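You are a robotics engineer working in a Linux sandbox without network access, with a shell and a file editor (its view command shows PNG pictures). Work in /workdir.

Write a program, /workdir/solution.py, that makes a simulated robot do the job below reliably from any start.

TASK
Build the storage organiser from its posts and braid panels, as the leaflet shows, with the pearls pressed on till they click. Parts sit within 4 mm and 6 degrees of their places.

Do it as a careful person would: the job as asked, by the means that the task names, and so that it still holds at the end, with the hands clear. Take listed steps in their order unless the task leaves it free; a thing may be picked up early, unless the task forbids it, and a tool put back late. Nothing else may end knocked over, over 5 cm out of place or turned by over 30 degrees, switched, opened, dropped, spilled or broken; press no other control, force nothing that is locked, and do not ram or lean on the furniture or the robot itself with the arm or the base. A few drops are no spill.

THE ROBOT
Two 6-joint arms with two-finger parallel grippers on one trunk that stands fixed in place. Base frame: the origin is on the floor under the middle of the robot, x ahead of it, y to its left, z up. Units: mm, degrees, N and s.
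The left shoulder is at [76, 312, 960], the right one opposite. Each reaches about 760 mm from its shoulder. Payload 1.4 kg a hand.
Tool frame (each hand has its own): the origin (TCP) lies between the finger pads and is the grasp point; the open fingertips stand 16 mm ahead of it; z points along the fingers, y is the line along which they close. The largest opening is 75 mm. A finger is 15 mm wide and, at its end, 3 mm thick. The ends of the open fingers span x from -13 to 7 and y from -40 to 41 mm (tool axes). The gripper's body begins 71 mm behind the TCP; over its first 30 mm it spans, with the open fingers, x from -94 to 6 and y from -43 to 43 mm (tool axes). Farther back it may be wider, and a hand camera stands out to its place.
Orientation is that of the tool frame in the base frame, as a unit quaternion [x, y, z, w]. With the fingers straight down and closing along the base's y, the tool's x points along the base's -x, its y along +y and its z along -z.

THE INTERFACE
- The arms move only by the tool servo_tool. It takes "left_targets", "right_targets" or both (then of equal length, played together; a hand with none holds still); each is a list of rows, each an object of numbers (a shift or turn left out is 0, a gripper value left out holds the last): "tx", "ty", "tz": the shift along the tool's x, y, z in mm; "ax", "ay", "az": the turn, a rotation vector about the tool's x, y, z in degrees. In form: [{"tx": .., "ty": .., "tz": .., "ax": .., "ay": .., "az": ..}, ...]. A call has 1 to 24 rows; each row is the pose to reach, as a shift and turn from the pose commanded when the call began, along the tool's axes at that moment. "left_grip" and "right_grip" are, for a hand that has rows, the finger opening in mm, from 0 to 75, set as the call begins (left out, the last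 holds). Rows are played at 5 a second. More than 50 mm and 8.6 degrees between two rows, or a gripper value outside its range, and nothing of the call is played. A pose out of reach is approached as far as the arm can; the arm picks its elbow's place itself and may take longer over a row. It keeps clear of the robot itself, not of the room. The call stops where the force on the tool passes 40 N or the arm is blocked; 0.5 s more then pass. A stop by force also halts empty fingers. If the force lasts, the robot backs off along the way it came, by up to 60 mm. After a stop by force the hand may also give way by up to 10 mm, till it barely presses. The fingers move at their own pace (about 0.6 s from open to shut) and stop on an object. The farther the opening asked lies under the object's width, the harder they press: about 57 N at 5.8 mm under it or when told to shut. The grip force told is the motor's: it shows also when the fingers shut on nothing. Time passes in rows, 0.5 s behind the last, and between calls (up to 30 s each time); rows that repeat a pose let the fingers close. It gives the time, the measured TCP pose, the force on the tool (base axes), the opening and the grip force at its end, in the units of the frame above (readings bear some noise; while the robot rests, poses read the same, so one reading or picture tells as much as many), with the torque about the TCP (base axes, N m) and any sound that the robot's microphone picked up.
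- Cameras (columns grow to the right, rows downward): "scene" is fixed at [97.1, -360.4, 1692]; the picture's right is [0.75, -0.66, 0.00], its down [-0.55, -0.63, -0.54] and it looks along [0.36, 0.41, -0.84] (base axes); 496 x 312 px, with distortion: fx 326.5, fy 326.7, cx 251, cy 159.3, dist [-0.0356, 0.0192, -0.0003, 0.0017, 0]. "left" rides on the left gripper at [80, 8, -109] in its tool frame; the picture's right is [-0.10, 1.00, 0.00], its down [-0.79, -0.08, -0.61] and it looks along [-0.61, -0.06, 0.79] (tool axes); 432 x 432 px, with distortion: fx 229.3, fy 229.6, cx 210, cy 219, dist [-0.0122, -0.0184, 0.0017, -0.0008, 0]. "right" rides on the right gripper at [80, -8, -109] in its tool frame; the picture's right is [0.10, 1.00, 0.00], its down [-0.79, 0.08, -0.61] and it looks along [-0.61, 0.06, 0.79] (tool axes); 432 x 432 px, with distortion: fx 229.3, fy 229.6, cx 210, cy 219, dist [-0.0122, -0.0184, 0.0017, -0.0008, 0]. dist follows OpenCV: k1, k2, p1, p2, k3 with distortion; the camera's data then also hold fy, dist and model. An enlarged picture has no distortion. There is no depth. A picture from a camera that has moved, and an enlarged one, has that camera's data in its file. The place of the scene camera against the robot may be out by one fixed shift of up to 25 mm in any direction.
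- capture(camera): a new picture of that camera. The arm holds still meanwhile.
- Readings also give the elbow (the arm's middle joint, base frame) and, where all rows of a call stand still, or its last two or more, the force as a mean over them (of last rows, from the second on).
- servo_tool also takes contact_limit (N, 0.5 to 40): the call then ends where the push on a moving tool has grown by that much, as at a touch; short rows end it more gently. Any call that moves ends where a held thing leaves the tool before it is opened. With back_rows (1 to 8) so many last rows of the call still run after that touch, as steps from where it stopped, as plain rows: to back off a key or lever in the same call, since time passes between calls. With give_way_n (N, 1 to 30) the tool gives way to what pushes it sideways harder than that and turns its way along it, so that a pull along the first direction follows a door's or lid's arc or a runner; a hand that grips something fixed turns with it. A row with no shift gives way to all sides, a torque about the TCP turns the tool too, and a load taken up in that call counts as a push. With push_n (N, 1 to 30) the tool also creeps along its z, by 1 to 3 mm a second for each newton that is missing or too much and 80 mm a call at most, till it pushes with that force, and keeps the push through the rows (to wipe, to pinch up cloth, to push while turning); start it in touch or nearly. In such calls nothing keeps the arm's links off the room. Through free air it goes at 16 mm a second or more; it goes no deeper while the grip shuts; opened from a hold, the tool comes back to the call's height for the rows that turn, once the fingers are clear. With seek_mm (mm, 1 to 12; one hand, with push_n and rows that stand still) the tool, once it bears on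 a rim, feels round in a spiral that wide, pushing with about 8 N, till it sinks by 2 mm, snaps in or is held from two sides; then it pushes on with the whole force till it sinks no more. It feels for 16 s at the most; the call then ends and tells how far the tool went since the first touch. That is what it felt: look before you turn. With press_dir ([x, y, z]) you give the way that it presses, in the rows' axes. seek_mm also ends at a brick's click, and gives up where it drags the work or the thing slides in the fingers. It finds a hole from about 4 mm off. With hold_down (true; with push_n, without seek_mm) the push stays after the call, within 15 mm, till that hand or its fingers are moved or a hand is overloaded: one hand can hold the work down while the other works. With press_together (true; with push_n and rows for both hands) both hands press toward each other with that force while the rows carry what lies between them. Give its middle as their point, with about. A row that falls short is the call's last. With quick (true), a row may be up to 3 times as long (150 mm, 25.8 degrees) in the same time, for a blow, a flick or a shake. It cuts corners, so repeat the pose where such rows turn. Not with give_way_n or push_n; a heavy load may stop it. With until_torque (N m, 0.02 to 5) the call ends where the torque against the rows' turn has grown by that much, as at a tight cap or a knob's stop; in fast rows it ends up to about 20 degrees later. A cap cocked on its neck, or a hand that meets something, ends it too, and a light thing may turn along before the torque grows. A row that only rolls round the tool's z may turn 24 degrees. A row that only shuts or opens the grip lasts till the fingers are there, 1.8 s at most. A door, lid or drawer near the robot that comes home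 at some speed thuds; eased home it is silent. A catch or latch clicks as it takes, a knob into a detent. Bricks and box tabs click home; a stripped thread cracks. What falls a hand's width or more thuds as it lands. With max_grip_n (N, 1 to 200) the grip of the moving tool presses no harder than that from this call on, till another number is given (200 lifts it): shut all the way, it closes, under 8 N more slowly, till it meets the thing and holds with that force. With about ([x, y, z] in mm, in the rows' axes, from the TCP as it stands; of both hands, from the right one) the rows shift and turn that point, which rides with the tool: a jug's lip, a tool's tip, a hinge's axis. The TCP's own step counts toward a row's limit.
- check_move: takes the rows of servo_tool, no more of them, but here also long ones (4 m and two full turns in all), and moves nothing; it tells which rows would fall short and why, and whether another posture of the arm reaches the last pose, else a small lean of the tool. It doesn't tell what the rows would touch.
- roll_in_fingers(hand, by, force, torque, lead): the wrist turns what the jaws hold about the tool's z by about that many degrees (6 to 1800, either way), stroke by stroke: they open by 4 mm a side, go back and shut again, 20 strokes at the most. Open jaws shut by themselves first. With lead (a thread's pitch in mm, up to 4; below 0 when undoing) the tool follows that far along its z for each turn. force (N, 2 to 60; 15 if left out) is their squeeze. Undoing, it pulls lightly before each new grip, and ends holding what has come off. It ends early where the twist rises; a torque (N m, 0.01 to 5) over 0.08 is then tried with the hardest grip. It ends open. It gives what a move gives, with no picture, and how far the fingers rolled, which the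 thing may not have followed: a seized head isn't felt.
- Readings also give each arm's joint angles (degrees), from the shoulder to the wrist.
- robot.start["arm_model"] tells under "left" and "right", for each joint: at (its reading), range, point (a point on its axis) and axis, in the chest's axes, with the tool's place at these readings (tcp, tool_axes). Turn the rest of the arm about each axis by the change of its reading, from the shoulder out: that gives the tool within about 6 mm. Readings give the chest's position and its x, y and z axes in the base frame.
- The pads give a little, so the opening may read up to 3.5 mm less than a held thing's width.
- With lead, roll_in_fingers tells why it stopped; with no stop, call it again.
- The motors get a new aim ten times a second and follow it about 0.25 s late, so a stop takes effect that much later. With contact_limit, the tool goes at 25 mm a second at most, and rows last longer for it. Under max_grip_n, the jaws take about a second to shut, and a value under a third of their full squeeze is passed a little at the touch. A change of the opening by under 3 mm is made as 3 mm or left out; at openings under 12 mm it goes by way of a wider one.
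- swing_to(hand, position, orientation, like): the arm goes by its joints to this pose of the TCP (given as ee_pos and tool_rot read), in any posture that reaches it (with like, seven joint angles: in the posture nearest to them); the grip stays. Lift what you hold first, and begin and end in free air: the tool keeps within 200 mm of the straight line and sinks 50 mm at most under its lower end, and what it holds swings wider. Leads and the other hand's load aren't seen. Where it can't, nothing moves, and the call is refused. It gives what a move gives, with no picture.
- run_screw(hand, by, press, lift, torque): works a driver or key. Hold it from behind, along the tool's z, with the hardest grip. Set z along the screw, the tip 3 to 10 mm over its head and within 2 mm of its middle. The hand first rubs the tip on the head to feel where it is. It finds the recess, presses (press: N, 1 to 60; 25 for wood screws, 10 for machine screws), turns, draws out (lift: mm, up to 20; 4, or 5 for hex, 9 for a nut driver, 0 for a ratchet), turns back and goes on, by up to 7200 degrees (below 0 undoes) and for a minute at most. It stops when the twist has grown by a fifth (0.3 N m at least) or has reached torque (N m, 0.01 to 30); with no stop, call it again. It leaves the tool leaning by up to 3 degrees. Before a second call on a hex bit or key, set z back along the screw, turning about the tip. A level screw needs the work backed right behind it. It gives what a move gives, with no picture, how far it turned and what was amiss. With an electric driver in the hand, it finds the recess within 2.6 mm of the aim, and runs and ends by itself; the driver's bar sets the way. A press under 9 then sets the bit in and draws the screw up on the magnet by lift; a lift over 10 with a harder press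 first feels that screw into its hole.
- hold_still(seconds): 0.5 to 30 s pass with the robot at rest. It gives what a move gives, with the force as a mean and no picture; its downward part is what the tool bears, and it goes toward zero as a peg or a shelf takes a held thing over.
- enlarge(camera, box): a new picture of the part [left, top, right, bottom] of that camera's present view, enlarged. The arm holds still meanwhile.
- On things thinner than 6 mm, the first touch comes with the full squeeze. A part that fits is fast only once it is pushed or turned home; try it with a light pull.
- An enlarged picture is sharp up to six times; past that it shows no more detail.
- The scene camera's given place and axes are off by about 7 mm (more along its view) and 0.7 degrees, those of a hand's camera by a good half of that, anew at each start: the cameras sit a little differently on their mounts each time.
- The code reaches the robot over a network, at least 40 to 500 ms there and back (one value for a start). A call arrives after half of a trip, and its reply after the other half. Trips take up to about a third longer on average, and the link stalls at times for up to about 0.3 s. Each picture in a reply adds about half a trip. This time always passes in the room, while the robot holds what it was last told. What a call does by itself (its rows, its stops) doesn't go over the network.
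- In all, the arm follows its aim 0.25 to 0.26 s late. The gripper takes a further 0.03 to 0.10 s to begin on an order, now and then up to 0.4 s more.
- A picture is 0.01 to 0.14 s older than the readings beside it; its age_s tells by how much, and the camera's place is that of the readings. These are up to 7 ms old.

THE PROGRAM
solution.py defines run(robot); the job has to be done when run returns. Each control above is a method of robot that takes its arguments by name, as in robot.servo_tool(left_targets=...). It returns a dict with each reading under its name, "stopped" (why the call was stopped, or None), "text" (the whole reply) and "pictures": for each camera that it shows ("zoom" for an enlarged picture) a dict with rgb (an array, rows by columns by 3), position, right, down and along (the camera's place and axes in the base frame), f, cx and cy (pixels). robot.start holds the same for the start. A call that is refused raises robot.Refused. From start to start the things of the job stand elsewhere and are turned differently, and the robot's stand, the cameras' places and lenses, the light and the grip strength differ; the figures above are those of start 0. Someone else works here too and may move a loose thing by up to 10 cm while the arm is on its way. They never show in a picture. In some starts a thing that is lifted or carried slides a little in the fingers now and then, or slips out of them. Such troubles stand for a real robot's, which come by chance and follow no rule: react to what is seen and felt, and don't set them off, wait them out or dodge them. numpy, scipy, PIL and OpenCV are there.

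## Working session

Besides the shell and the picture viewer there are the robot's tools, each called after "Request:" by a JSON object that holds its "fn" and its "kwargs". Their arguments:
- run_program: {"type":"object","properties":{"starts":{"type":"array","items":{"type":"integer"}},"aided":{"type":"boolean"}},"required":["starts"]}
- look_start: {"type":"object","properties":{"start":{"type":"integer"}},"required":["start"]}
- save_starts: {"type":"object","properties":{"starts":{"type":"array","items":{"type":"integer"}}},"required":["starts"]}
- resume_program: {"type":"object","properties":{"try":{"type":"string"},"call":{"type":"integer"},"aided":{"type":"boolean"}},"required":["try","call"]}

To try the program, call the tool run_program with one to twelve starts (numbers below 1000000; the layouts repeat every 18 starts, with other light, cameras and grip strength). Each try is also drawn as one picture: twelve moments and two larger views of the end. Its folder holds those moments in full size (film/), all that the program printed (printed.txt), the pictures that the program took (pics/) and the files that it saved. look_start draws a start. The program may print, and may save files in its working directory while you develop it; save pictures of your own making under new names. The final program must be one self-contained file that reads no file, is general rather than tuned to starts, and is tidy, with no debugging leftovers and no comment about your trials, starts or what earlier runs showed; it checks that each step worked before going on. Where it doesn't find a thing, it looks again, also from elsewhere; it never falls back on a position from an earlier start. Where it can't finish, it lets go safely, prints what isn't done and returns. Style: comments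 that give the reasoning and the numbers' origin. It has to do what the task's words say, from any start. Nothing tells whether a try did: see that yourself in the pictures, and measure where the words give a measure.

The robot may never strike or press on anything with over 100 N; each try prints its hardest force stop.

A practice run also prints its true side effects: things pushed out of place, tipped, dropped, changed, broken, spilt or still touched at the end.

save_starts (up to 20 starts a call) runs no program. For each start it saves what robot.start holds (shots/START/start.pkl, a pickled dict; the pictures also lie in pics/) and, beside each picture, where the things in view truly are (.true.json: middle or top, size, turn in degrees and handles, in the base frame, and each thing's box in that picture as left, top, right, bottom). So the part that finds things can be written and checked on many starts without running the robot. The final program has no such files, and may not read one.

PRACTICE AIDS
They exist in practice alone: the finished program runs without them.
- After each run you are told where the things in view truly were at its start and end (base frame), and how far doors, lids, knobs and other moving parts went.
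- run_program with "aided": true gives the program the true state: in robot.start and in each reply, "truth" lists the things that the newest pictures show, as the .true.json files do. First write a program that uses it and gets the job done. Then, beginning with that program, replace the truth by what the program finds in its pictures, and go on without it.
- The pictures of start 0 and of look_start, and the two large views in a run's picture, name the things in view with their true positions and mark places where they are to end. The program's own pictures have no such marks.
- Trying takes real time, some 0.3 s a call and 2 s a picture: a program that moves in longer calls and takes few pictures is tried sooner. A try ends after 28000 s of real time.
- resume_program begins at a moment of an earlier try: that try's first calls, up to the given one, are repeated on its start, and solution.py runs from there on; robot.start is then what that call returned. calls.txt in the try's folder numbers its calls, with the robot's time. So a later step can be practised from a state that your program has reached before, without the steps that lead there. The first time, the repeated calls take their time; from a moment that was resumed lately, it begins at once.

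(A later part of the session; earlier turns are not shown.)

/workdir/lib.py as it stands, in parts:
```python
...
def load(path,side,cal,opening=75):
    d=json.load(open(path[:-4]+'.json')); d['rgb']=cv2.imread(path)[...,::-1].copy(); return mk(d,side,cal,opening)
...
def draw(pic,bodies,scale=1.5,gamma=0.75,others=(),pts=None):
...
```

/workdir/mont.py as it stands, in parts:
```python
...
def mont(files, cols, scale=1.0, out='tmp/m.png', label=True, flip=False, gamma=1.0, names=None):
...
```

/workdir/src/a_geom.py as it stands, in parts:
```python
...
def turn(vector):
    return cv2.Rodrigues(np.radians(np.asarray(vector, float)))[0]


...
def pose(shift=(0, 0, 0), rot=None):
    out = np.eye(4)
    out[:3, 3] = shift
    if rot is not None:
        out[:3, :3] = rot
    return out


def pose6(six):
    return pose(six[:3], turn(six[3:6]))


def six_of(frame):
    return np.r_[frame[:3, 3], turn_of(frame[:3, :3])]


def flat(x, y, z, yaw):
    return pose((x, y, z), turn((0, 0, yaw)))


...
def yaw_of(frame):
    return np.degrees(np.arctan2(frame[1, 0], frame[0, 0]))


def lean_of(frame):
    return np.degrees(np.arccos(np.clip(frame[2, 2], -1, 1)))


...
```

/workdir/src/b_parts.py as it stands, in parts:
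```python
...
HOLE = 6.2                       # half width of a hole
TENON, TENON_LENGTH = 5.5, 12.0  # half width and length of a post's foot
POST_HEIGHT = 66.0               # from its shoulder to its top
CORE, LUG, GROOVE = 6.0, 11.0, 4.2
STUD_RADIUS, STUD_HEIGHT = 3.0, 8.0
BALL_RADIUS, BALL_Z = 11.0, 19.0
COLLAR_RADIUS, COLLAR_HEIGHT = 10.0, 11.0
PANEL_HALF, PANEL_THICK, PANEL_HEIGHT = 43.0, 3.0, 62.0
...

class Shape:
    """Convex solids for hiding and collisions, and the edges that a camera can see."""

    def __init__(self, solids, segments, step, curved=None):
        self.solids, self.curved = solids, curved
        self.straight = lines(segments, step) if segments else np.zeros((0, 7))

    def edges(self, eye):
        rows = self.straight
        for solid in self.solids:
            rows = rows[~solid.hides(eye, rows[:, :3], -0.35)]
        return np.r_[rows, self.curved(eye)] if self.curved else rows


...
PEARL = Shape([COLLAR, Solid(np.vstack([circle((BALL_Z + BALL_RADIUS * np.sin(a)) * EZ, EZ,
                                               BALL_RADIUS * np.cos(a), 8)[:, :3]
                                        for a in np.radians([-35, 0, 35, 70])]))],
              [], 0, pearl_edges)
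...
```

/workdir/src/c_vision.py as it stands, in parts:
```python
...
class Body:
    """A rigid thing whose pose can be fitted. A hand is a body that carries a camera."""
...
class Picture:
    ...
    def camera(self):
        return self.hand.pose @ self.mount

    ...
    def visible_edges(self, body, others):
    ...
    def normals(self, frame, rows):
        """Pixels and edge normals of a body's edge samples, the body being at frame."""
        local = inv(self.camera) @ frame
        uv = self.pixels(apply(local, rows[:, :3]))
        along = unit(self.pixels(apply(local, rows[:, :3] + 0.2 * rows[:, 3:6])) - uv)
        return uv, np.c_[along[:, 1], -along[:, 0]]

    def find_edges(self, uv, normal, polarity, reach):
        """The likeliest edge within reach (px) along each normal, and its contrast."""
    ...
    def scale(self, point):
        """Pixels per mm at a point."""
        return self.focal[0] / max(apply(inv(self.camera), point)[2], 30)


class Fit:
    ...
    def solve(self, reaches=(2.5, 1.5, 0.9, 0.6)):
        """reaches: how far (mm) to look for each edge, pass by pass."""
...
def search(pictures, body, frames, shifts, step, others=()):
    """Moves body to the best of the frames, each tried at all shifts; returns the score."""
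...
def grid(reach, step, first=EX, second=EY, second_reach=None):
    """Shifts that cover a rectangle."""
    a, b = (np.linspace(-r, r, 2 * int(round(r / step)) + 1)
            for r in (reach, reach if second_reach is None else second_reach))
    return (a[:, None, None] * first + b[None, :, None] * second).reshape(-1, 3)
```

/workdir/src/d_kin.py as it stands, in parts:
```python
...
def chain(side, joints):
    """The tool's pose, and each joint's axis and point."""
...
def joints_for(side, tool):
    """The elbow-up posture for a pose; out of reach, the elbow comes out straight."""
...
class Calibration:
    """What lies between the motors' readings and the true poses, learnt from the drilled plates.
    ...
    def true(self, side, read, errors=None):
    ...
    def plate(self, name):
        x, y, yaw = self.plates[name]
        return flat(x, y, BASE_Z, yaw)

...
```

```bash
cd /workdir && cat lib.py head.py mont.py tmp/p1.py tmp/b1.py; cat solution.py | tail -80
```

```text
import glob as _g, pickle, json
for _f in sorted(_g.glob('/workdir/src/[a-y]_*.py')): exec(compile(open(_f).read(),_f,'exec'))
from mont import mont
np.set_printoptions(precision=2,suppress=True,linewidth=200)
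def load(path,side,cal,opening=75):
    d=json.load(open(path[:-4]+'.json')); d['rgb']=cv2.imread(path)[...,::-1].copy(); return mk(d,side,cal,opening)
def mk(d,side,cal,opening=75):
    p=Picture(d); p.side=side; p.hand=Body(hand_shape(opening),np.eye(4)); return cal.place(p)
def draw(pic,bodies,scale=1.5,gamma=0.75,others=(),pts=None):
    im=cv2.resize((255*(pic.rgb[...,::-1]/255.)**gamma).astype(np.uint8),None,fx=scale,fy=scale,interpolation=cv2.INTER_CUBIC)
    cols=[(0,255,0),(0,0,255),(255,0,255),(255,255,0),(255,0,0)]
    sets=[pic.project(apply(b.pose,pic.visible_edges(b,list(bodies)+list(others))[:,:3])) for b in bodies]+([pic.project(np.array(pts))] if pts is not None else [])
    for i,uv in enumerate(sets):
        for u,v in uv:
            if abs(u)<5000 and abs(v)<5000: cv2.circle(im,(int(round((u+.5)*scale-.5)),int(round((v+.5)*scale-.5))),1,cols[i%5],-1)
    return im[::-1,::-1].copy()
import numpy as np, pickle, time
from scipy.spatial.transform import Rotation as Rot
def rv(v): return Rot.from_rotvec(v).as_matrix()
DOWN=np.diag([-1.,1,-1])
def toolR(yaw,tilt,side=0):
    return rv(np.radians([0,0,yaw]))@rv(np.radians([0,-tilt,0]))@rv(np.radians([side,0,0]))@DOWN
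class X:
    def __init__(s,robot): s.r=robot; s.log=[]; s.cmd={}; s.last=robot.start
    def rec(s,kind,h,r):
        s.last=r
        s.log.append(dict(kind=kind,h=h,t=r['t'],cmd=s.cmd[h],p=r[h+'_ee_pos'],quat=r[h+'_tool_rot'],q=r[h+'_joint angles'],f=r[h+'_ft_force'],tq=r[h+'_torque'],w=r[h+'_width'],stopped=r['stopped']))
    def swing(s,h,p,R):
        r=s.r.swing_to(hand=h,position=list(map(float,p)),orientation=Rot.from_matrix(R).as_quat().tolist()); s.cmd[h]=(np.array(p,float),R); s.rec('swing',h,r)
    def rows(s,h,poses,**k):
        p0,R0=s.cmd[h]
        rows=[dict(zip(('tx','ty','tz','ax','ay','az'),map(float,np.r_[R0.T@(p-p0),np.degrees(Rot.from_matrix(R0.T@R).as_rotvec())]))) for p,R in poses]
        r=s.r.servo_tool(**{h+'_targets':rows},**k); s.cmd[h]=poses[-1]; s.rec('rows',h,r)
    def hold(s,h,t=0.5): s.rec('hold',h,s.r.hold_still(seconds=t))
    def pic(s,h,box=None):
        r=s.r.capture(camera=h)['pictures'][h] if box is None else s.r.enlarge(camera=h,box=box)['pictures']['zoom']
        s.log.append(dict(kind='pic',h=h,pic=r))
    def save(s): pickle.dump(s.log,open('log.pkl','wb'))
import sys, cv2, numpy as np
def mont(files, cols, scale=1.0, out='tmp/m.png', label=True, flip=False, gamma=1.0, names=None):
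    ims=[cv2.imread(f) if isinstance(f,str) else f for f in files]
    if flip: ims=[i[::-1,::-1] for i in ims]
    if gamma!=1: ims=[(255*(i/255.)**gamma).astype(np.uint8) for i in ims]
    ims=[cv2.resize(i,None,fx=scale,fy=scale,interpolation=cv2.INTER_CUBIC if scale>1 else cv2.INTER_AREA) for i in ims]
    h=max(i.shape[0] for i in ims); w=max(i.shape[1] for i in ims)
    rows=(len(ims)+cols-1)//cols
    M=np.zeros((rows*h,cols*w,3),np.uint8)
    for k,i in enumerate(ims):
        r,c=divmod(k,cols); M[r*h:r*h+i.shape[0],c*w:c*w+i.shape[1]]=i
        if label:
            t=names[k] if names else files[k].split('/')[-1][:-4] if isinstance(files[k],str) else str(k)
            cv2.putText(M,t,(c*w+3,r*h+14),cv2.FONT_HERSHEY_SIMPLEX,0.45,(0,255,255),1)
    cv2.imwrite(out,M)
if __name__=='__main__':
    mont(sys.argv[3:],int(sys.argv[1]),float(sys.argv[2]),flip=True,gamma=0.75)
import sys; sys.path.insert(0,'/workdir')
from lib import *
import time
OUT=pickle.load(open('tmp/calib.pkl','rb'))
L=pickle.load(open('runs/006_start0/log.pkl','rb'))
cal=Calibration()
for h,s in (('left',1),('right',-1)):
    pics=[mk(e['pic'],s,cal) for e in L if e['kind']=='pic' and e['h']==h]
    med=mk(dict([e['pic'] for e in L if e['kind']=='pic' and e['h']==h][0],rgb=np.median([p.rgb for p in pics],0)),s,cal)
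    out=Body(med.hand.shape.outline,med.hand.pose.copy()); med.hand.shape=Shape([],[],0)
    search([med],out,[shifted(out.pose,med.camera[:3,2]*d) for d in (-6,0,6)],grid(9,1,med.camera[:3,0],med.camera[:3,1]),1)
    F=Fit([med]).tie(out,[3,3,3,.25,.25,.25],frame=med.hand.pose,axes=med.mount).solve()
    cal.mount[s]=inv(out.pose)@med.camera; print(h,six_of(cal.mount[s])-six_of(camera_mount(s)),F.support[out])
    for p,r in zip(pics,OUT['006_start0',h]):
        cal.place(p); b=Body(BASE,p.camera@r['B']); F=Fit([p]).tie(b,[9,9,9,3,3,3]).solve((1.5,1))
        cal.add(p,'base',b,F.information)
t=time.time(); cal.solve(); print(time.time()-t,cal.plates,cal.errors)
print(np.std([six_of(inv(cal.true(s,r)@cal.mount[s]@seen)@cal.plate(n)) for s,r,seen,n,w in cal.sightings],0))
pickle.dump((cal.errors,cal.mount,cal.plates),open('tmp/cal0.pkl','wb'))
import sys; sys.path.insert(0,'/workdir')
from vis0 import *
np.set_printoptions(precision=2,suppress=True,linewidth=200)
def holes(px,py,h): return lines([s for x in (-px,px) for y in (-py,0,py) for s in ring(square(x,y,0,h),-1)],3)
def outline(a,b,z): return lines([((-a+8,-b,z),(a-8,-b,z),1),((a,-b+8,z),(a,b-8,z),1),((a-8,b,z),(-a+8,b,z),1),((-a,b-8,z),(-a,-b+8,z),1)],8)
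def rect(pic,cam,xs,ys,z,sol):
    G=np.stack(np.broadcast_arrays(xs[:,None],ys[None],z),-1).astype(float); Pc=apply(inv(cam),G); uv=pic.project(Pc)
    ok=(uv>0).all(-1)&(uv<431).all(-1)&(Pc[...,2]>30)
    for s in sol: ok&=~s.hides(np.zeros(3),Pc.reshape(-1,3),3).reshape(ok.shape)
    return pic.sample(uv),ok
OUT={}
from mont import mont
for f,b in (('006_start0',(500,0)),('006_start7',(400,-50)),('006_start8',(500,50))):
    L=pickle.load(open(f'runs/{f}/log.pkl','rb')); ims=[]
    for h,s in (('left',1),('right',-1)):
        sol=[x.at(inv(mount(s))) for x in fingers(75)]; rows=[]
        for e0,e in zip(L,L[1:]):
            if e['kind']!='pic' or e['h']!=h: continue
            pic=Pic(e['pic']); xs=b[0]+np.arange(-140,141,2.); ys=b[1]+np.arange(-190,191,2.)
            im,ok=rect(pic,pic.read,xs,ys,765,sol); g=np.log(im[...,0]+15); g=np.clip(g-np.median(g[ok]),-.6,.6)*ok
            best=(-1e9,)
            for yaw in range(-10,11,2):
                X,Y=np.meshgrid(np.arange(-94,95,2.),np.arange(-144,145,2.),indexing='ij'); c,s_=np.cos(np.radians(yaw)),np.sin(np.radians(yaw))
                d=np.maximum(abs(c*X+s_*Y)-71,abs(-s_*X+c*Y)-121); T=(-np.sign(d)*(abs(d)<14)).astype(np.float32); T-=(T!=0)*T.sum()/(T!=0).sum()
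                R=cv2.matchTemplate(g.astype(np.float32),T,cv2.TM_CCORR); i,j=np.unravel_index(R.argmax(),R.shape)
                best=max(best,(R.max(),xs[i+47],ys[j+72],yaw))
            B0=inv(pic.read)@flat(best[1],best[2],765,best[3]); x=np.zeros(6)
            for S,reach in [(outline(70.5,120.5,-3),14),(outline(70.5,120.5,-3),7),(holes(50,100,6.2),5),(holes(50,100,6.2),3),(holes(50,100,6.2),2),(holes(50,100,6.2),1.5)]:
                B=B0@pose6(x); P=apply(B,S[:,:3]); m,n,st,sg=pic.edges(P,S[:,3:6]@B[:3,:3].T,S[:,6],reach)
                ok=st>0.04
                for q in sol: ok&=~q.hides(np.zeros(3),P,4)
                x,r,C=fit(lambda x:((pic.project(apply(B0@pose6(x),S[ok,:3]))-m[ok])*n[ok]).sum(1),x,np.array([15,15,8,3,3,3.]),reach*0.6)
            B=B0@pose6(x); rows.append(dict(pic=pic,B=B,q=np.array(e0['q'])[[0,1,3,4,5,6]],cmd=e0['cmd'],n=(abs(r)<.6).sum(),tot=ok.sum(),C=C,m=m[ok],nrm=n[ok],ok=ok,r=r,sg=sg[ok]))
            ims.append(draw(pic,[pic.project(apply(B,holes(50,100,6.2)[:,:3])),pic.project(apply(B,outline(70.5,120.5,-3)[:,:3]))],1)[:280])
        print(f,h,[(int(r['n']),int(r['tot'])) for r in rows]); OUT[f,h]=rows
    if f=='006_start0': mont(ims[::4][:8],4,1.0)
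pickle.dump(OUT,open('tmp/calib.pkl','wb'))
import numpy as np, pickle, time
from scipy.spatial.transform import Rotation as Rot
def rv(v): return Rot.from_rotvec(v).as_matrix()
DOWN=np.diag([-1.,1,-1])
def toolR(yaw,tilt,side=0):
    return rv(np.radians([0,0,yaw]))@rv(np.radians([0,-tilt,0]))@rv(np.radians([side,0,0]))@DOWN
class X:
    def __init__(s,robot): s.r=robot; s.log=[]; s.cmd={}; s.last=robot.start
    def rec(s,kind,h,r):
        s.last=r
        s.log.append(dict(kind=kind,h=h,t=r['t'],cmd=s.cmd[h],p=r[h+'_ee_pos'],quat=r[h+'_tool_rot'],q=r[h+'_joint angles'],f=r[h+'_ft_force'],tq=r[h+'_torque'],w=r[h+'_width'],stopped=r['stopped']))
    def swing(s,h,p,R):
        r=s.r.swing_to(hand=h,position=list(map(float,p)),orientation=Rot.from_matrix(R).as_quat().tolist()); s.cmd[h]=(np.array(p,float),R); s.rec('swing',h,r)
    def rows(s,h,poses,**k):
        p0,R0=s.cmd[h]
        rows=[dict(zip(('tx','ty','tz','ax','ay','az'),map(float,np.r_[R0.T@(p-p0),np.degrees(Rot.from_matrix(R0.T@R).as_rotvec())]))) for p,R in poses]
        r=s.r.servo_tool(**{h+'_targets':rows},**k); s.cmd[h]=poses[-1]; s.rec('rows',h,r)
    def hold(s,h,t=0.5): s.rec('hold',h,s.r.hold_still(seconds=t))
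    def pic(s,h,box=None):
        r=s.r.capture(camera=h)['pictures'][h] if box is None else s.r.enlarge(camera=h,box=box)['pictures']['zoom']
        s.log.append(dict(kind='pic',h=h,pic=r))
    def save(s): pickle.dump(s.log,open('log.pkl','wb'))
def run(robot):
    x=X(robot); h='left'
    def look(h,target,yaw,tilt,dist,zoom,a=22):
        s=1 if h=='left' else -1
        R=toolR(yaw,tilt); a=np.radians(a); d=R@np.array([-np.sin(a),0,np.cos(a)])
        p=np.array(target)-d*dist-R@np.array([80,8*s,-109])
        x.swing(h,p+[0,0,40],R); x.rows(h,[(p+[0,0,40-8*i],R) for i in range(1,6)]); x.hold(h)
        c=robot.capture(camera=h)['pictures'][h]
        for t,z in zoom:
            v=np.array(t)-c['position']; u=c['cx']+c['f']*(v@c['right'])/(v@c['along']); w=c['cy']+c['f']*(v@c['down'])/(v@c['along'])
            k=216/z; u=np.clip(u,k,432-k); w=np.clip(w,k,432-k)
            x.pic(h,[int(u-k),int(w-k),int(u+k),int(w+k)])
        x.rows(h,[(p+[0,0,8*i],R) for i in range(1,6)])
    def L(*a,**k):
        try: look(*a,**k)
        except robot.Refused as e: print('refused',a[1])
    L(h,(426,285,800),50,45,150,[((426,285,790),1.5),((426,285,758),4),((426,285,825),4)],a=32)
    L(h,(426,285,827),-13,-5,130,[((426,285,827),4)],a=20)
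    L(h,(331,265,835),-34,0,130,[((331,265,830),4)],a=25)
    L(h,(334,325,761),-38,20,170,[((334,325,761),5)],a=25)
    L(h,(655,250,755),0,40,200,[((655,250,755),5)],a=30)
    L(h,(450,100,765),0,0,160,[((450,100,765),5)],a=15)
    x.swing(h,(300,400,960),toolR(0,0))
    h='right'
    L(h,(450,-210,800),80,20,170,[((450,-210,790),2.5)],a=25)
    L(h,(450,-210,790),0,40,160,[((450,-210,785),1.6)],a=25)
    x.save()
```

View /workdir/start0/pics/000_scene.png

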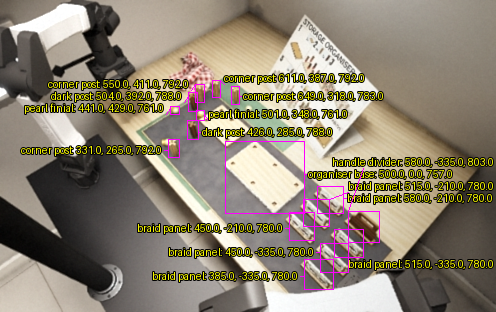

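```bash
cd /workdir && rm -f tmp/m2.png && ls runs/008_start0 runs/008_start0/pics && python3 mont.py 4 0.9 runs/008_start0/pics/*zoom.png && ls start0 start0/pics shots/0 shots/0/pics
```

```text
runs/008_start0:
calls.txt
film
film.png
log.pkl
pics
printed.txt
solution.py

runs/008_start0/pics:
000_left.json
000_left.png
000_right.json
000_right.png
000_scene.json
000_scene.png
004_left.json
004_left.png
005_zoom.json
005_zoom.png
006_zoom.json
006_zoom.png
008_zoom.json
008_zoom.png
014_left.json
014_left.png
015_zoom.json
015_zoom.png
021_left.json
021_left.png
022_zoom.json
022_zoom.png
028_left.json
028_left.png
029_zoom.json
029_zoom.png
035_left.json
035_left.png
036_zoom.json
036_zoom.png
042_left.json
042_left.png
043_zoom.json
043_zoom.png
051_right.json
051_right.png
052_zoom.json
052_zoom.png
058_right.json
058_right.png
059_zoom.json
059_zoom.png
shots/0:
pics
start.pkl

shots/0/pics:
000_left.json
000_left.png
000_left.true.json
000_right.json
000_right.png
000_right.true.json
000_scene.json
000_scene.png
000_scene.true.json

start0:
pics

start0/pics:
000_left.json
000_left.png
000_right.json
000_right.png
000_scene.json
000_scene.png
```

View /workdir/tmp/m.png

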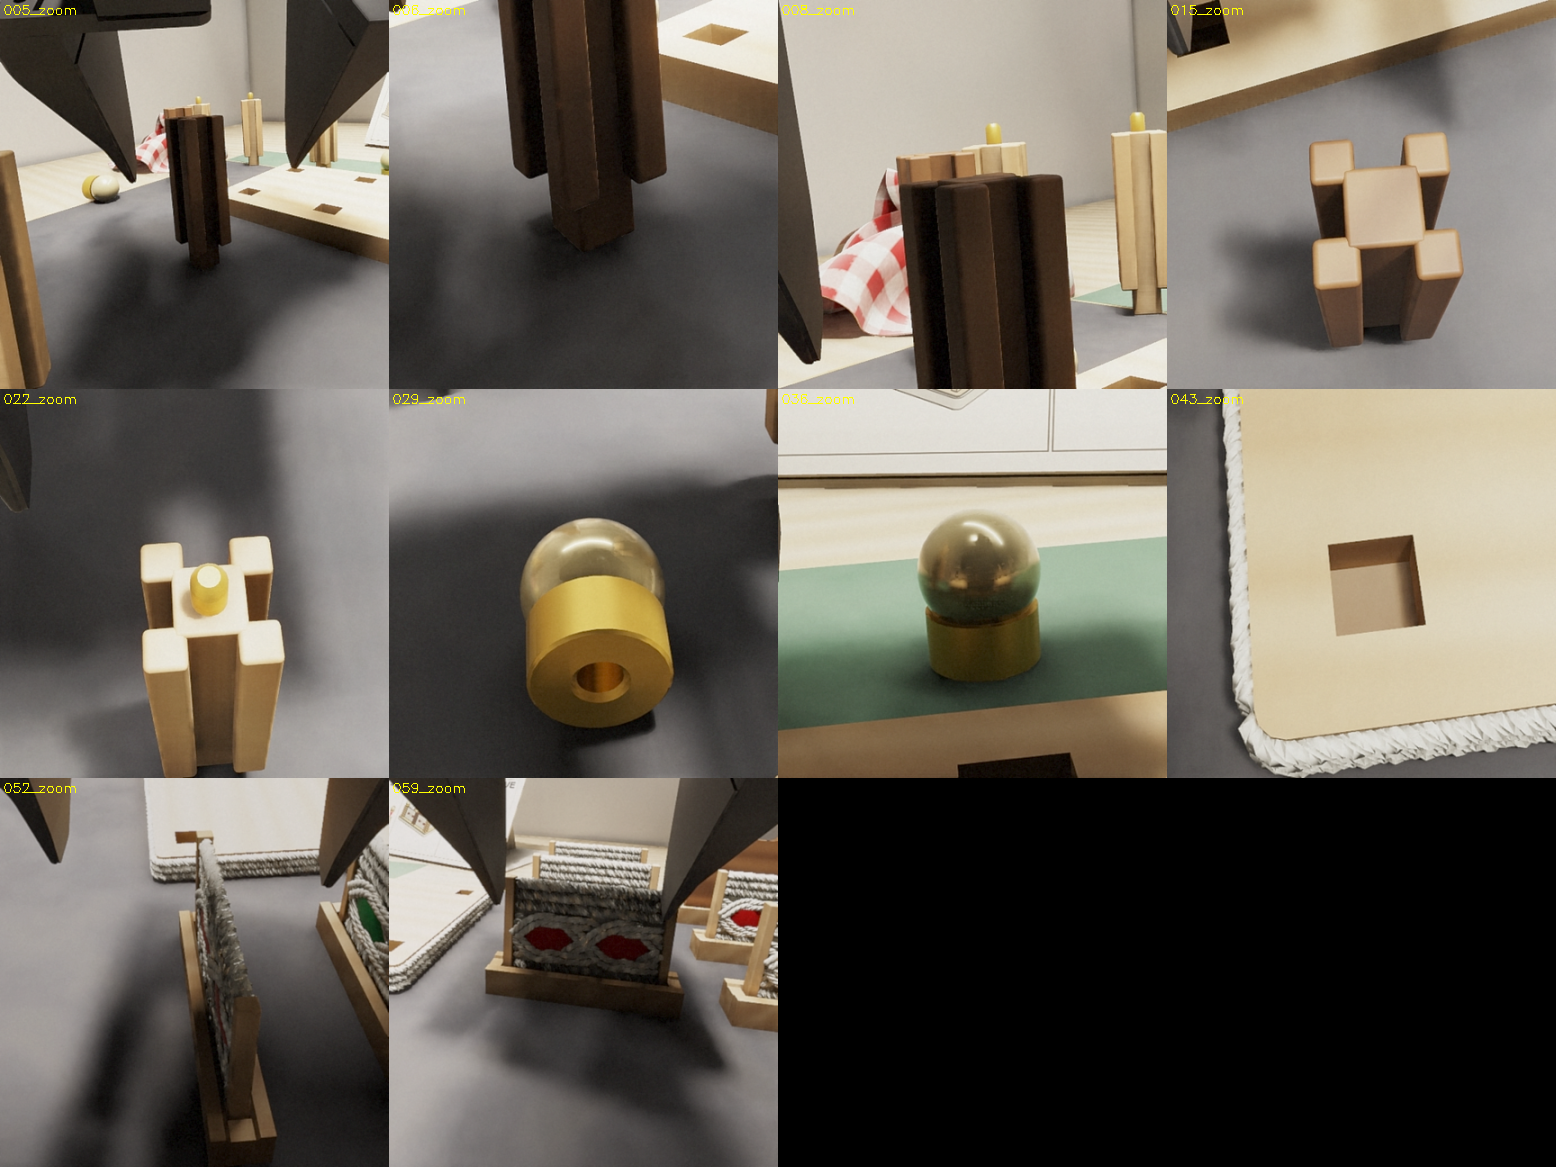

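```bash
cd /workdir && cat shots/0/pics/000_scene.true.json | head -c 2500; echo; cat runs/008_start0/printed.txt | head -30; ls pics
```

```text
{"time_s": 0.0, "things": [{"name": "organiser base", "centre": [500.0, 0.0, 757.0], "size": [241.0, 141.0, 16.0], "yaw": -90.0, "tilt": 0, "foot_top_z": [749.0, 765.0], "box": [225, 141, 304, 213]}, {"name": "corner post", "centre": [550.0, 411.0, 792.0], "size": [22.0, 22.0, 86.0], "yaw": 36.0, "tilt": 0, "foot_top_z": [749.0, 835.0], "box": [195, 84, 204, 102]}, {"name": "corner post", "centre": [649.0, 318.0, 783.0], "size": [22.0, 22.0, 86.0], "yaw": -102.0, "tilt": 0, "foot_top_z": [740.0, 826.0], "box": [231, 86, 239, 104]}, {"name": "dark post", "centre": [426.0, 285.0, 788.0], "size": [22.0, 22.0, 78.0], "yaw": -13.0, "tilt": 0, "foot_top_z": [749.0, 827.0], "box": [187, 120, 198, 139]}, {"name": "dark post", "centre": [504.0, 392.0, 788.0], "size": [22.0, 22.0, 78.0], "yaw": -25.0, "tilt": 0, "foot_top_z": [749.0, 827.0], "box": [188, 92, 197, 111]}, {"name": "corner post", "centre": [331.0, 265.0, 792.0], "size": [22.0, 22.0, 86.0], "yaw": 146.0, "tilt": 0, "foot_top_z": [749.0, 835.0], "box": [168, 139, 179, 157]}, {"name": "corner post", "centre": [611.0, 387.0, 792.0], "size": [22.0, 22.0, 86.0], "yaw": 40.0, "tilt": 0, "foot_top_z": [749.0, 835.0], "box": [212, 80, 220, 97]}, {"name": "braid panel", "centre": [580.0, -210.0, 780.0], "size": [86.0, 6.0, 62.0], "yaw": -90.0, "tilt": 0, "foot_top_z": [749.0, 811.0], "box": [317, 186, 343, 213]}, {"name": "braid panel", "centre": [515.0, -335.0, 780.0], "size": [86.0, 6.0, 62.0], "yaw": -90.0, "tilt": 0, "foot_top_z": [749.0, 811.0], "box": [334, 229, 363, 257]}, {"name": "braid panel", "centre": [450.0, -210.0, 780.0], "size": [86.0, 6.0, 62.0], "yaw": -90.0, "tilt":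 0, "foot_top_z": [749.0, 811.0], "box": [289, 212, 314, 240]}, {"name": "braid panel", "centre": [385.0, -335.0, 780.0], "size": [86.0, 6.0, 62.0], "yaw": -90.0, "tilt": 0, "foot_top_z": [749.0, 811.0], "box": [304, 259, 333, 289]}, {"name": "braid panel", "centre": [450.0, -335.0, 780.0], "size": [86.0, 6.0, 62.0], "yaw": -90.0, "tilt": 0, "foot_top_z": [749.0, 811.0], "box": [320, 243, 348, 272]}, {"name": "braid panel", "centre": [515.0, -210.0, 780.0], "size": [86.0, 6.0, 62.0], "yaw": -90.0, "tilt": 0, "foot_top_z": [749.0, 811.0], "box": [303, 199, 329, 226]}, {"name": "handle divider", "centre": [580.0, -335.0, 803.0], "size": [86.0, 6.0, 108.0], "yaw": -90.0, "tilt": 0, "foot_top_z": [749.0, 857.0], "box": [348, 211, 379, 242]}, {"name": "pearl finial", "centre": [441.0, 429.0, 761.0], "size": [24.0, 23.0, 30.0], "yaw": 15.
```

```bash
cd /workdir && cat > tmp/d1.py <<'EOF'
import sys; sys.path.insert(0,'/workdir')
from lib import *
cal=Calibration(); cal.errors,cal.mount,cal.plates=pickle.load(open('tmp/cal0.pkl','rb'))
P='runs/008_start0/pics/%s.png'
ims=[]
def go(names,shape,frame,sig,yaws=(0,),side=1):
    pics=[load(P%n,side,cal) for n in names]
    b=Body(shape,frame)
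    sc=search(pics,b,[frame@flat(0,0,0,y) for y in yaws],grid(10,1),1)
    F=Fit(pics).tie(b,sig).solve((2.5,1.5,.9,.6,.5))
    print(names,round(sc,2),b.pose[:3,3],round(yaw_of(b.pose),1),round(lean_of(b.pose),1),F.support[b])
    for p in pics: ims.append(draw(p,[b],1.2))
    return b,pics
sig=[10,10,5,1,1,20]
go(['005_zoom','006_zoom','008_zoom'],DARK_POST,flat(426,285,761,-13),sig,range(-6,7,3))
go(['015_zoom'],DARK_POST,flat(426,285,761,-13),sig,range(-6,7,3))
go(['022_zoom'],LIGHT_POST,flat(331,265,761,146),sig,range(-6,7,3))
go(['036_zoom'],PEARL,flat(655,250,740,0),[10,10,3,1,1,1])
b=Body(PEARL,None)
pics=[load(P%'029_zoom',1,cal)]
fr=[flat(334,325,760,y)@pose(rot=turn((0,87,0)))@pose((0,0,-15)) for y in range(0,360,15)]
print(search(pics,b,fr,grid(10,1),1)); F=Fit(pics).tie(b,[3,10,10,10,10,1]).solve(); print(b.pose,F.support[b]); ims.append(draw(pics[0],[b],1.2))
go(['043_zoom'],BASE,cal.plate('base'),[5,5,1,.1,.1,1])
mont(ims,4,0.8,label=False)
EOF
python3 tmp/d1.py
```

```text
['005_zoom', '006_zoom', '008_zoom'] 0.61 [425.08 290.91 761.6 ] -12.8 0.4 (np.float64(0.9172413793103448), 532)
['015_zoom'] 0.64 [424.99 290.14 762.62] -13.1 0.1 (np.float64(0.868421052631579), 198)
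['022_zoom'] 0.67 [330.86 269.84 762.32] 145.2 0.5 (np.float64(0.8333333333333334), 190)
['036_zoom'] 0.38 [653.79 257.48 741.37] -0.0 0.4 (np.float64(0.8367346938775511), 82)
0.35285512002572456
[[ -0.03   0.62   0.79 315.86]
 [  0.02   0.79  -0.62 346.35]
 [ -1.    -0.    -0.04 770.28]
 [  0.     0.     0.     1.  ]] (np.float64(0.8861788617886179), 109)
['043_zoom'] 0.57 [500.15   5.14 766.44] -0.0 0.0 (np.float64(1.0), 28)
```

View /workdir/tmp/m.png

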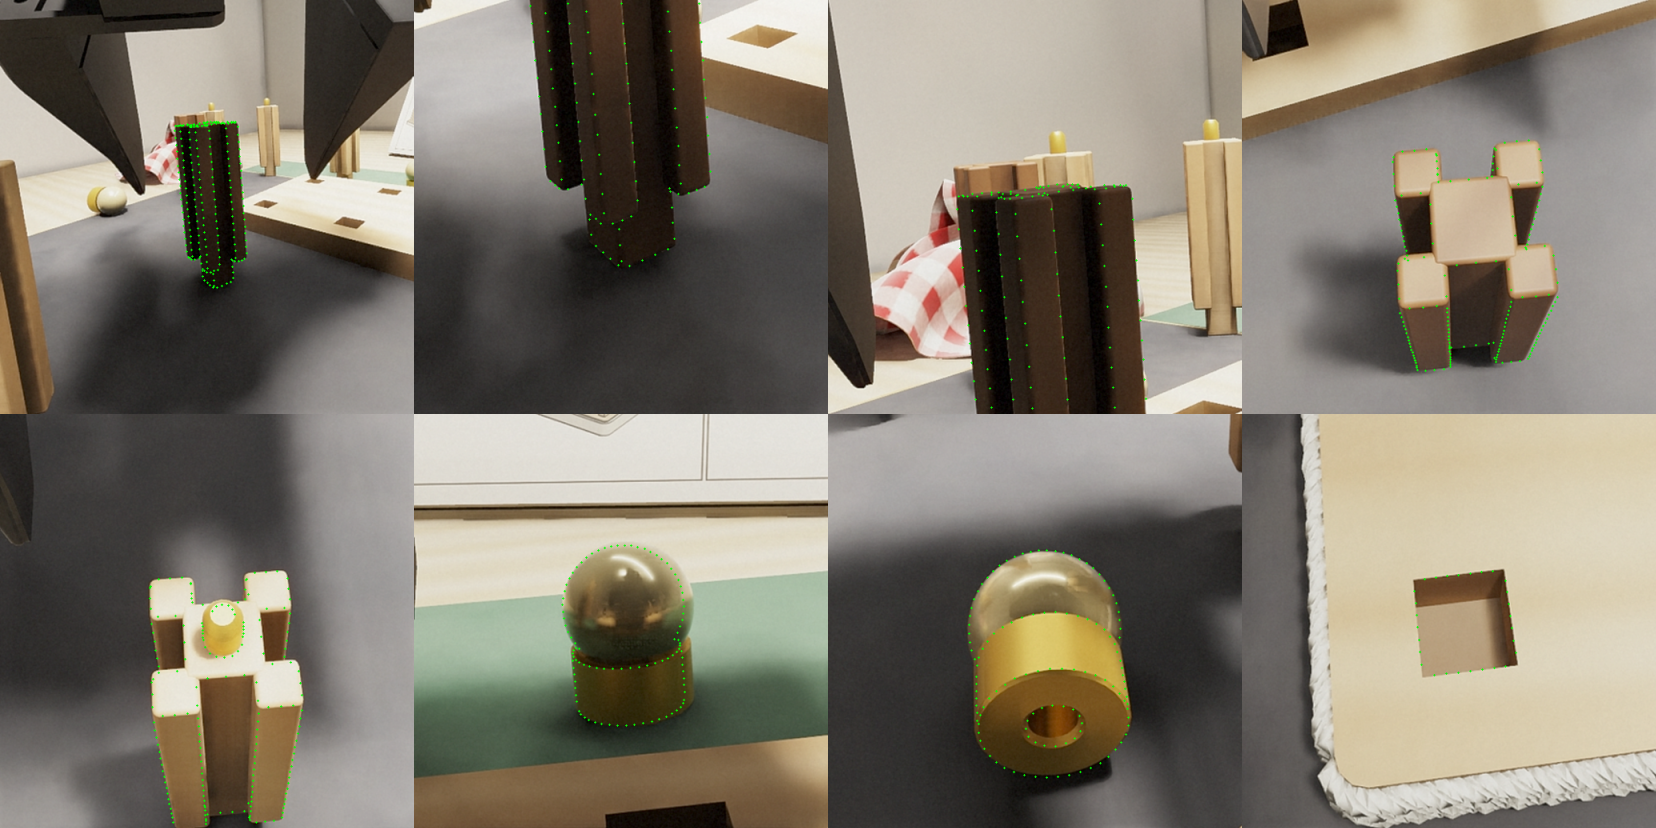

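```bash
cd /workdir && cat > tmp/d2.py <<'EOF'
import sys; sys.path.insert(0,'/workdir')
import lib,re
from lib import *
cal=Calibration(); cal.errors,cal.mount,cal.plates=pickle.load(open('tmp/cal0.pkl','rb'))
P='runs/008_start0/pics/%s.png'
src=open('src/b_parts.py').read(); k=src.index('class Shape')
def setp(**kw):
    exec(src[:k],lib.__dict__); lib.__dict__.update(kw); exec(src[k:],lib.__dict__)
def fitp(cases,names,x0,reaches=(2,1,.6,.4)):
    x=np.array(x0,float); cs=[([load(P%n,s,cal) for n in ns],sh,fr.copy(),sg) for ns,s,sh,fr,sg in cases]
    poses=[c[2] for c in cs]
    for reach in reaches:
        setp(**dict(zip(names,x))); A=[];bb=[];n=len(x)+6*len(cs)
        for i,(pics,sh,fr,sg) in enumerate(cs):
            setp(**dict(zip(names,x)))
            b=Body(getattr(lib,sh),poses[i]); Fit(pics).tie(b,sg,frame=fr).solve((reach,)); poses[i]=b.pose
            for p in pics:
                setp(**dict(zip(names,x))); b.shape=getattr(lib,sh)
                rows=p.visible_edges(b,[]); uv,nr=p.normals(b.pose,rows); sc=p.scale(b.pose[:3,3]); e,c=p.find_edges(uv,nr,rows[:,6],reach*sc)
                m=((uv-e)*nr).sum(1)/sc; J=np.zeros((len(m),n))
                for j in range(len(x)):
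                    y=x.copy(); y[j]+=1e-4; setp(**dict(zip(names,y))); b2=Body(getattr(lib,sh),b.pose); r2=p.visible_edges(b2,[])
                    if len(r2)==len(rows): J[:,j]=((p.normals(b.pose,r2)[0]-uv)*nr).sum(1)/sc/1e-4
                for j in range(6): J[:,len(x)+6*i+j]=((p.normals(b.pose@pose6(np.eye(6)[j]*1e-3),rows)[0]-uv)*nr).sum(1)/sc/1e-3
                w=np.clip(c/.08-.25,0,1)/(1+(m/(.5*reach))**2)/.3
                A.append(J*w[:,None]); bb.append(-m*w)
            Z=np.zeros((6,n)); Z[:,len(x)+6*i:len(x)+6*i+6]=np.diag(1/np.array(sg,float)); A.append(Z); bb.append(-six_of(inv(fr)@poses[i])/sg)
        A.append(np.eye(n)[:len(x)]*.3); bb.append(np.zeros(len(x)))
        d=np.linalg.lstsq(np.vstack(A),np.concatenate(bb),rcond=None)[0]; x+=d[:len(x)]
        for i in range(len(cs)): poses[i]=poses[i]@pose6(d[len(x)+6*i:len(x)+6*i+6])
    print(dict(zip(names,x.round(2).tolist())),[p[:3,3] for p in poses])
s=[10,10,.3,.5,.5,20]
fitp([(['005_zoom','006_zoom','008_zoom'],1,'DARK_POST',flat(425,290.9,761.8,-12.8),s),(['015_zoom'],1,'DARK_POST',flat(425,290.1,762.3,-13),s),(['022_zoom'],1,'LIGHT_POST',flat(330.9,269.8,762.3,145.2),s)],['TENON','TENON_LENGTH','CORE','LUG','GROOVE','STUD_RADIUS','STUD_HEIGHT'],[5.5,12,6,11,4.2,3,8],(.8,.6,.4,.3,.3))
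fitp([(['043_zoom'],1,'BASE',flat(500.15,5.14,766.2,0),[5,5,.3,.1,.1,1])],['HOLE'],[6.2])
L=np.eye(4); L[:3]=[[-0.03,0.62,0.79,315.86],[0.02,0.79,-0.62,346.35],[-1,0,-0.04,771]]; L[:3,:3]=Rotation.from_matrix(L[:3,:3]).as_matrix()
fitp([(['036_zoom'],1,'PEARL',flat(653.8,257,741.4,0),[10,10,.5,.5,.5,1])],['BALL_RADIUS','BALL_Z','COLLAR_RADIUS','COLLAR_HEIGHT'],[12,19,11,11])
L[2,3]=761.3
b=Body(PEARL,L); p=load(P%'029_zoom',1,cal); e=p.camera[:3,3]; o=np.array([315.86,346.35,770.28]); L[:3,3]=e+(o-e)*(e[2]-761.3)/(e[2]-o[2]); print(L)
fitp([(['029_zoom'],1,'PEARL',L,[.5,10,10,10,3,1])],['BALL_RADIUS','BALL_Z','COLLAR_RADIUS','COLLAR_HEIGHT'],[12,19,11,11])
EOF
python3 tmp/d2.py; python3 - <<'EOF'
import json,glob
S=set()
for f in glob.glob('/workdir/shots/*/pics/*.true.json'):
    for t in json.load(open(f))['things']:
        if 'pearl' in t['name']: S.add((tuple(t['size']),t['tilt'],tuple(t['foot_top_z']),t['centre'][2]))
for s in sorted(S): print(s)
EOF
```

```text
{'TENON': 5.79, 'TENON_LENGTH': 12.01, 'CORE': 6.12, 'LUG': 10.99, 'GROOVE': 3.9, 'STUD_RADIUS': 2.92, 'STUD_HEIGHT': 8.86} [array([425.23, 291.21, 761.55]), array([425.08, 290.27, 762.39]), array([330.68, 269.66, 762.32])]
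{'HOLE': 6.27} [array([500.33,   5.18, 766.2 ])]
{'BALL_RADIUS': 11.93, 'BALL_Z': 18.34, 'COLLAR_RADIUS': 11.08, 'COLLAR_HEIGHT': 11.05} [array([654.66, 256.69, 741.4 ])]
[[ -0.03   0.62   0.79 321.89]
 [  0.02   0.79  -0.62 341.43]
 [ -1.    -0.    -0.04 761.3 ]
 [  0.     0.     0.     1.  ]]
{'BALL_RADIUS': 11.97, 'BALL_Z': 18.63, 'COLLAR_RADIUS': 11.13, 'COLLAR_HEIGHT': 11.16} [array([322.09, 341.39, 761.3 ])]
((24.0, 23.0, 30.0), 0, (740.0, 770.0), 755.0)
((24.0, 23.0, 30.0), 87, (734.0, 769.0), 752.0)
((24.0, 23.0, 30.0), 87, (739.0, 765.0), 752.0)
((24.0, 23.0, 30.0), 87, (748.0, 773.0), 761.0)
((24.0, 23.0, 30.0), 88, (735.0, 768.0), 752.0)
((24.0, 23.0, 30.0), 88, (748.0, 773.0), 761.0)
```

```bash
cd /workdir && ls runs && cat > tmp/k1.py <<'EOF'
import sys; sys.path.insert(0,'/workdir')
from lib import *
import glob
E=[];T=[];Q=[]
for f in sorted(glob.glob('runs/*/log.pkl')):
    try: L=pickle.load(open(f,'rb'))
    except Exception as e: continue
    for e in L:
        if not isinstance(e,dict) or 'cmd' not in e or e.get('stopped') or e['kind']=='swing': continue
        s=1 if e['h']=='left' else -1
        q=np.array(e['q'])[[0,1,3,4,5,6]]; qc=joints_for(s,pose(*e['cmd']))
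        tool,ax,pt=chain(s,q)
        tau=(np.cross(ax,(tool[:3,3]-pt)/1000)@np.array(e['f']))+ax@np.array(e['tq'])
        E.append(qc-q);T.append(tau)
E=np.array(E);T=np.array(T);print(len(E))
for j in range(6):
    A=np.c_[np.radians(E[:,j]),np.ones(len(E))]; x=np.linalg.lstsq(A,T[:,j],rcond=None)[0]
    print(j,x,'res',np.std(T[:,j]-A@x).round(3),'std',T[:,j].std().round(3),E[:,j].std().round(2),np.percentile(E[:,j],[2,10,50,90,98]))
EOF
python3 tmp/k1.py; tail -5 runs/008_start0/calls.txt; head -c 1500 runs/005_start0/printed.txt
```

```text
002_start0
003_start0
004_start0
005_start0
006_start0
006_start7
006_start8
007_start0
008_start0
236
0 [-31.84   0.01] res 0.353 std 0.355 0.06 [-0.13 -0.1   0.    0.08  0.12]
1 [28.05  0.09] res 0.622 std 0.638 0.29 [-0.51 -0.41 -0.05  0.29  0.45]
2 [-43.64   0.03] res 1.223 std 1.245 0.31 [-0.55 -0.34  0.03  0.36  0.58]
3 [54.91  0.15] res 0.893 std 1.022 0.52 [-0.94 -0.78 -0.23  0.55  0.97]
4 [-5.51  0.  ] res 0.111 std 0.117 0.38 [-0.65 -0.51  0.15  0.48  0.65]
5 [-3.66 -0.01] res 0.138 std 0.141 0.47 [-0.74 -0.58 -0.21  0.56  0.71]
47 52.6 s servo_tool
48 53.8 s hold_still
49 54.0 s capture
50 54.3 s enlarge
51 56.1 s servo_tool
```

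```bash
cd /workdir && python3 - <<'EOF'
import pickle
L=pickle.load(open('runs/008_start0/log.pkl','rb'))
print({k:v for k,v in L[1].items() if k!='cmd'})
p=[e for e in L if e['kind']=='pic'][1]['pic']; print({k:v for k,v in p.items() if k!='rgb'})
s=pickle.load(open('shots/0/start.pkl','rb')); print(s.keys()); print(s['text'][:600])
EOF
cat runs/008_start0/calls.txt | head -20; rm tmp/calib.pkl; df -h . | tail -1
```

```text
{'kind': 'rows', 'h': 'left', 't': 3.2, 'p': [422.5, 270.1, 815.0], 'quat': [-0.385, 0.841, 0.165, 0.341], 'q': [17.3, 20.8, 0.0, 126.3, 12.3, 130.4, 58.9], 'f': [0.8, 0.9, 1.2], 'tq': [0.01, 0.09, -0.01], 'w': 75.0, 'stopped': None}
{'position': array([330.4, 173. , 836.2]), 'right': array([-0.7109,  0.6991,  0.0767]), 'down': array([0.1498, 0.044 , 0.9878]), 'along': array([ 0.6871,  0.7137, -0.136 ]), 'f': 903.1, 'cx': 191.4, 'cy': 557.8, 'age_s': 0.049}
dict_keys(['stopped', 'text', 't', 'left_ee_pos', 'left_tool_rot', 'left_ft_force', 'left_torque', 'left_width', 'left_gripper_force', 'left_joint angles', 'left_elbow', 'right_ee_pos', 'right_tool_rot', 'right_ft_force', 'right_torque', 'right_width', 'right_gripper_force', 'right_joint angles', 'right_elbow', 'chest position', 'chest axes', 'pictures', 'arm_model'])
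t: 0.0
left_ee_pos: [254.2, 467.9, 970.5]
left_tool_rot: [-0.004, 1.0, 0.001, -0.002]
left_ft_force: [0.1, 0.2, 0.0]
left_torque: [0.02, 0.0, -0.03]
left_width: 75.0
left_gripper_force: 0.0
left_joint angles: [-35.2, 4.4, 0.0, 102.2, 73.5, 90.2, -34.6]
left_elbow: [92.9, 322.9, 1223.0]
right_ee_pos: [265.2, -452.1, 970.9]
right_tool_rot: [0.005, 1.0, 0.001, -0.005]
right_ft_force: [0.1, -0.6, 0.5]
right_torque: [-0.02, 0.04, 0.01]
right_width: 75.0
right_gripper_force: 0.0
right_joint angles: [-31.4, 4.9, 0.0, 101.6, 74.0, 90.3, -30.7]
right_elbow: [96.0, -321.9, 1223.0]
chest position: [-0.0,
1 1.4 s swing_to
2 3.2 s servo_tool
3 4.4 s hold_still
4 4.6 s capture
5 4.8 s enlarge
6 5.2 s enlarge
7 5.5 s enlarge
8 7.3 s servo_tool
9 8.9 s swing_to
10 10.6 s servo_tool
11 11.8 s hold_still
12 12.0 s capture
13 12.3 s enlarge
14 14.2 s servo_tool
15 15.6 s swing_to
16 17.3 s servo_tool
17 18.5 s hold_still
18 18.7 s capture
19 19.0 s enlarge
20 20.8 s servo_tool
/dev/vda        252G  1.6G   80G   2% /
```

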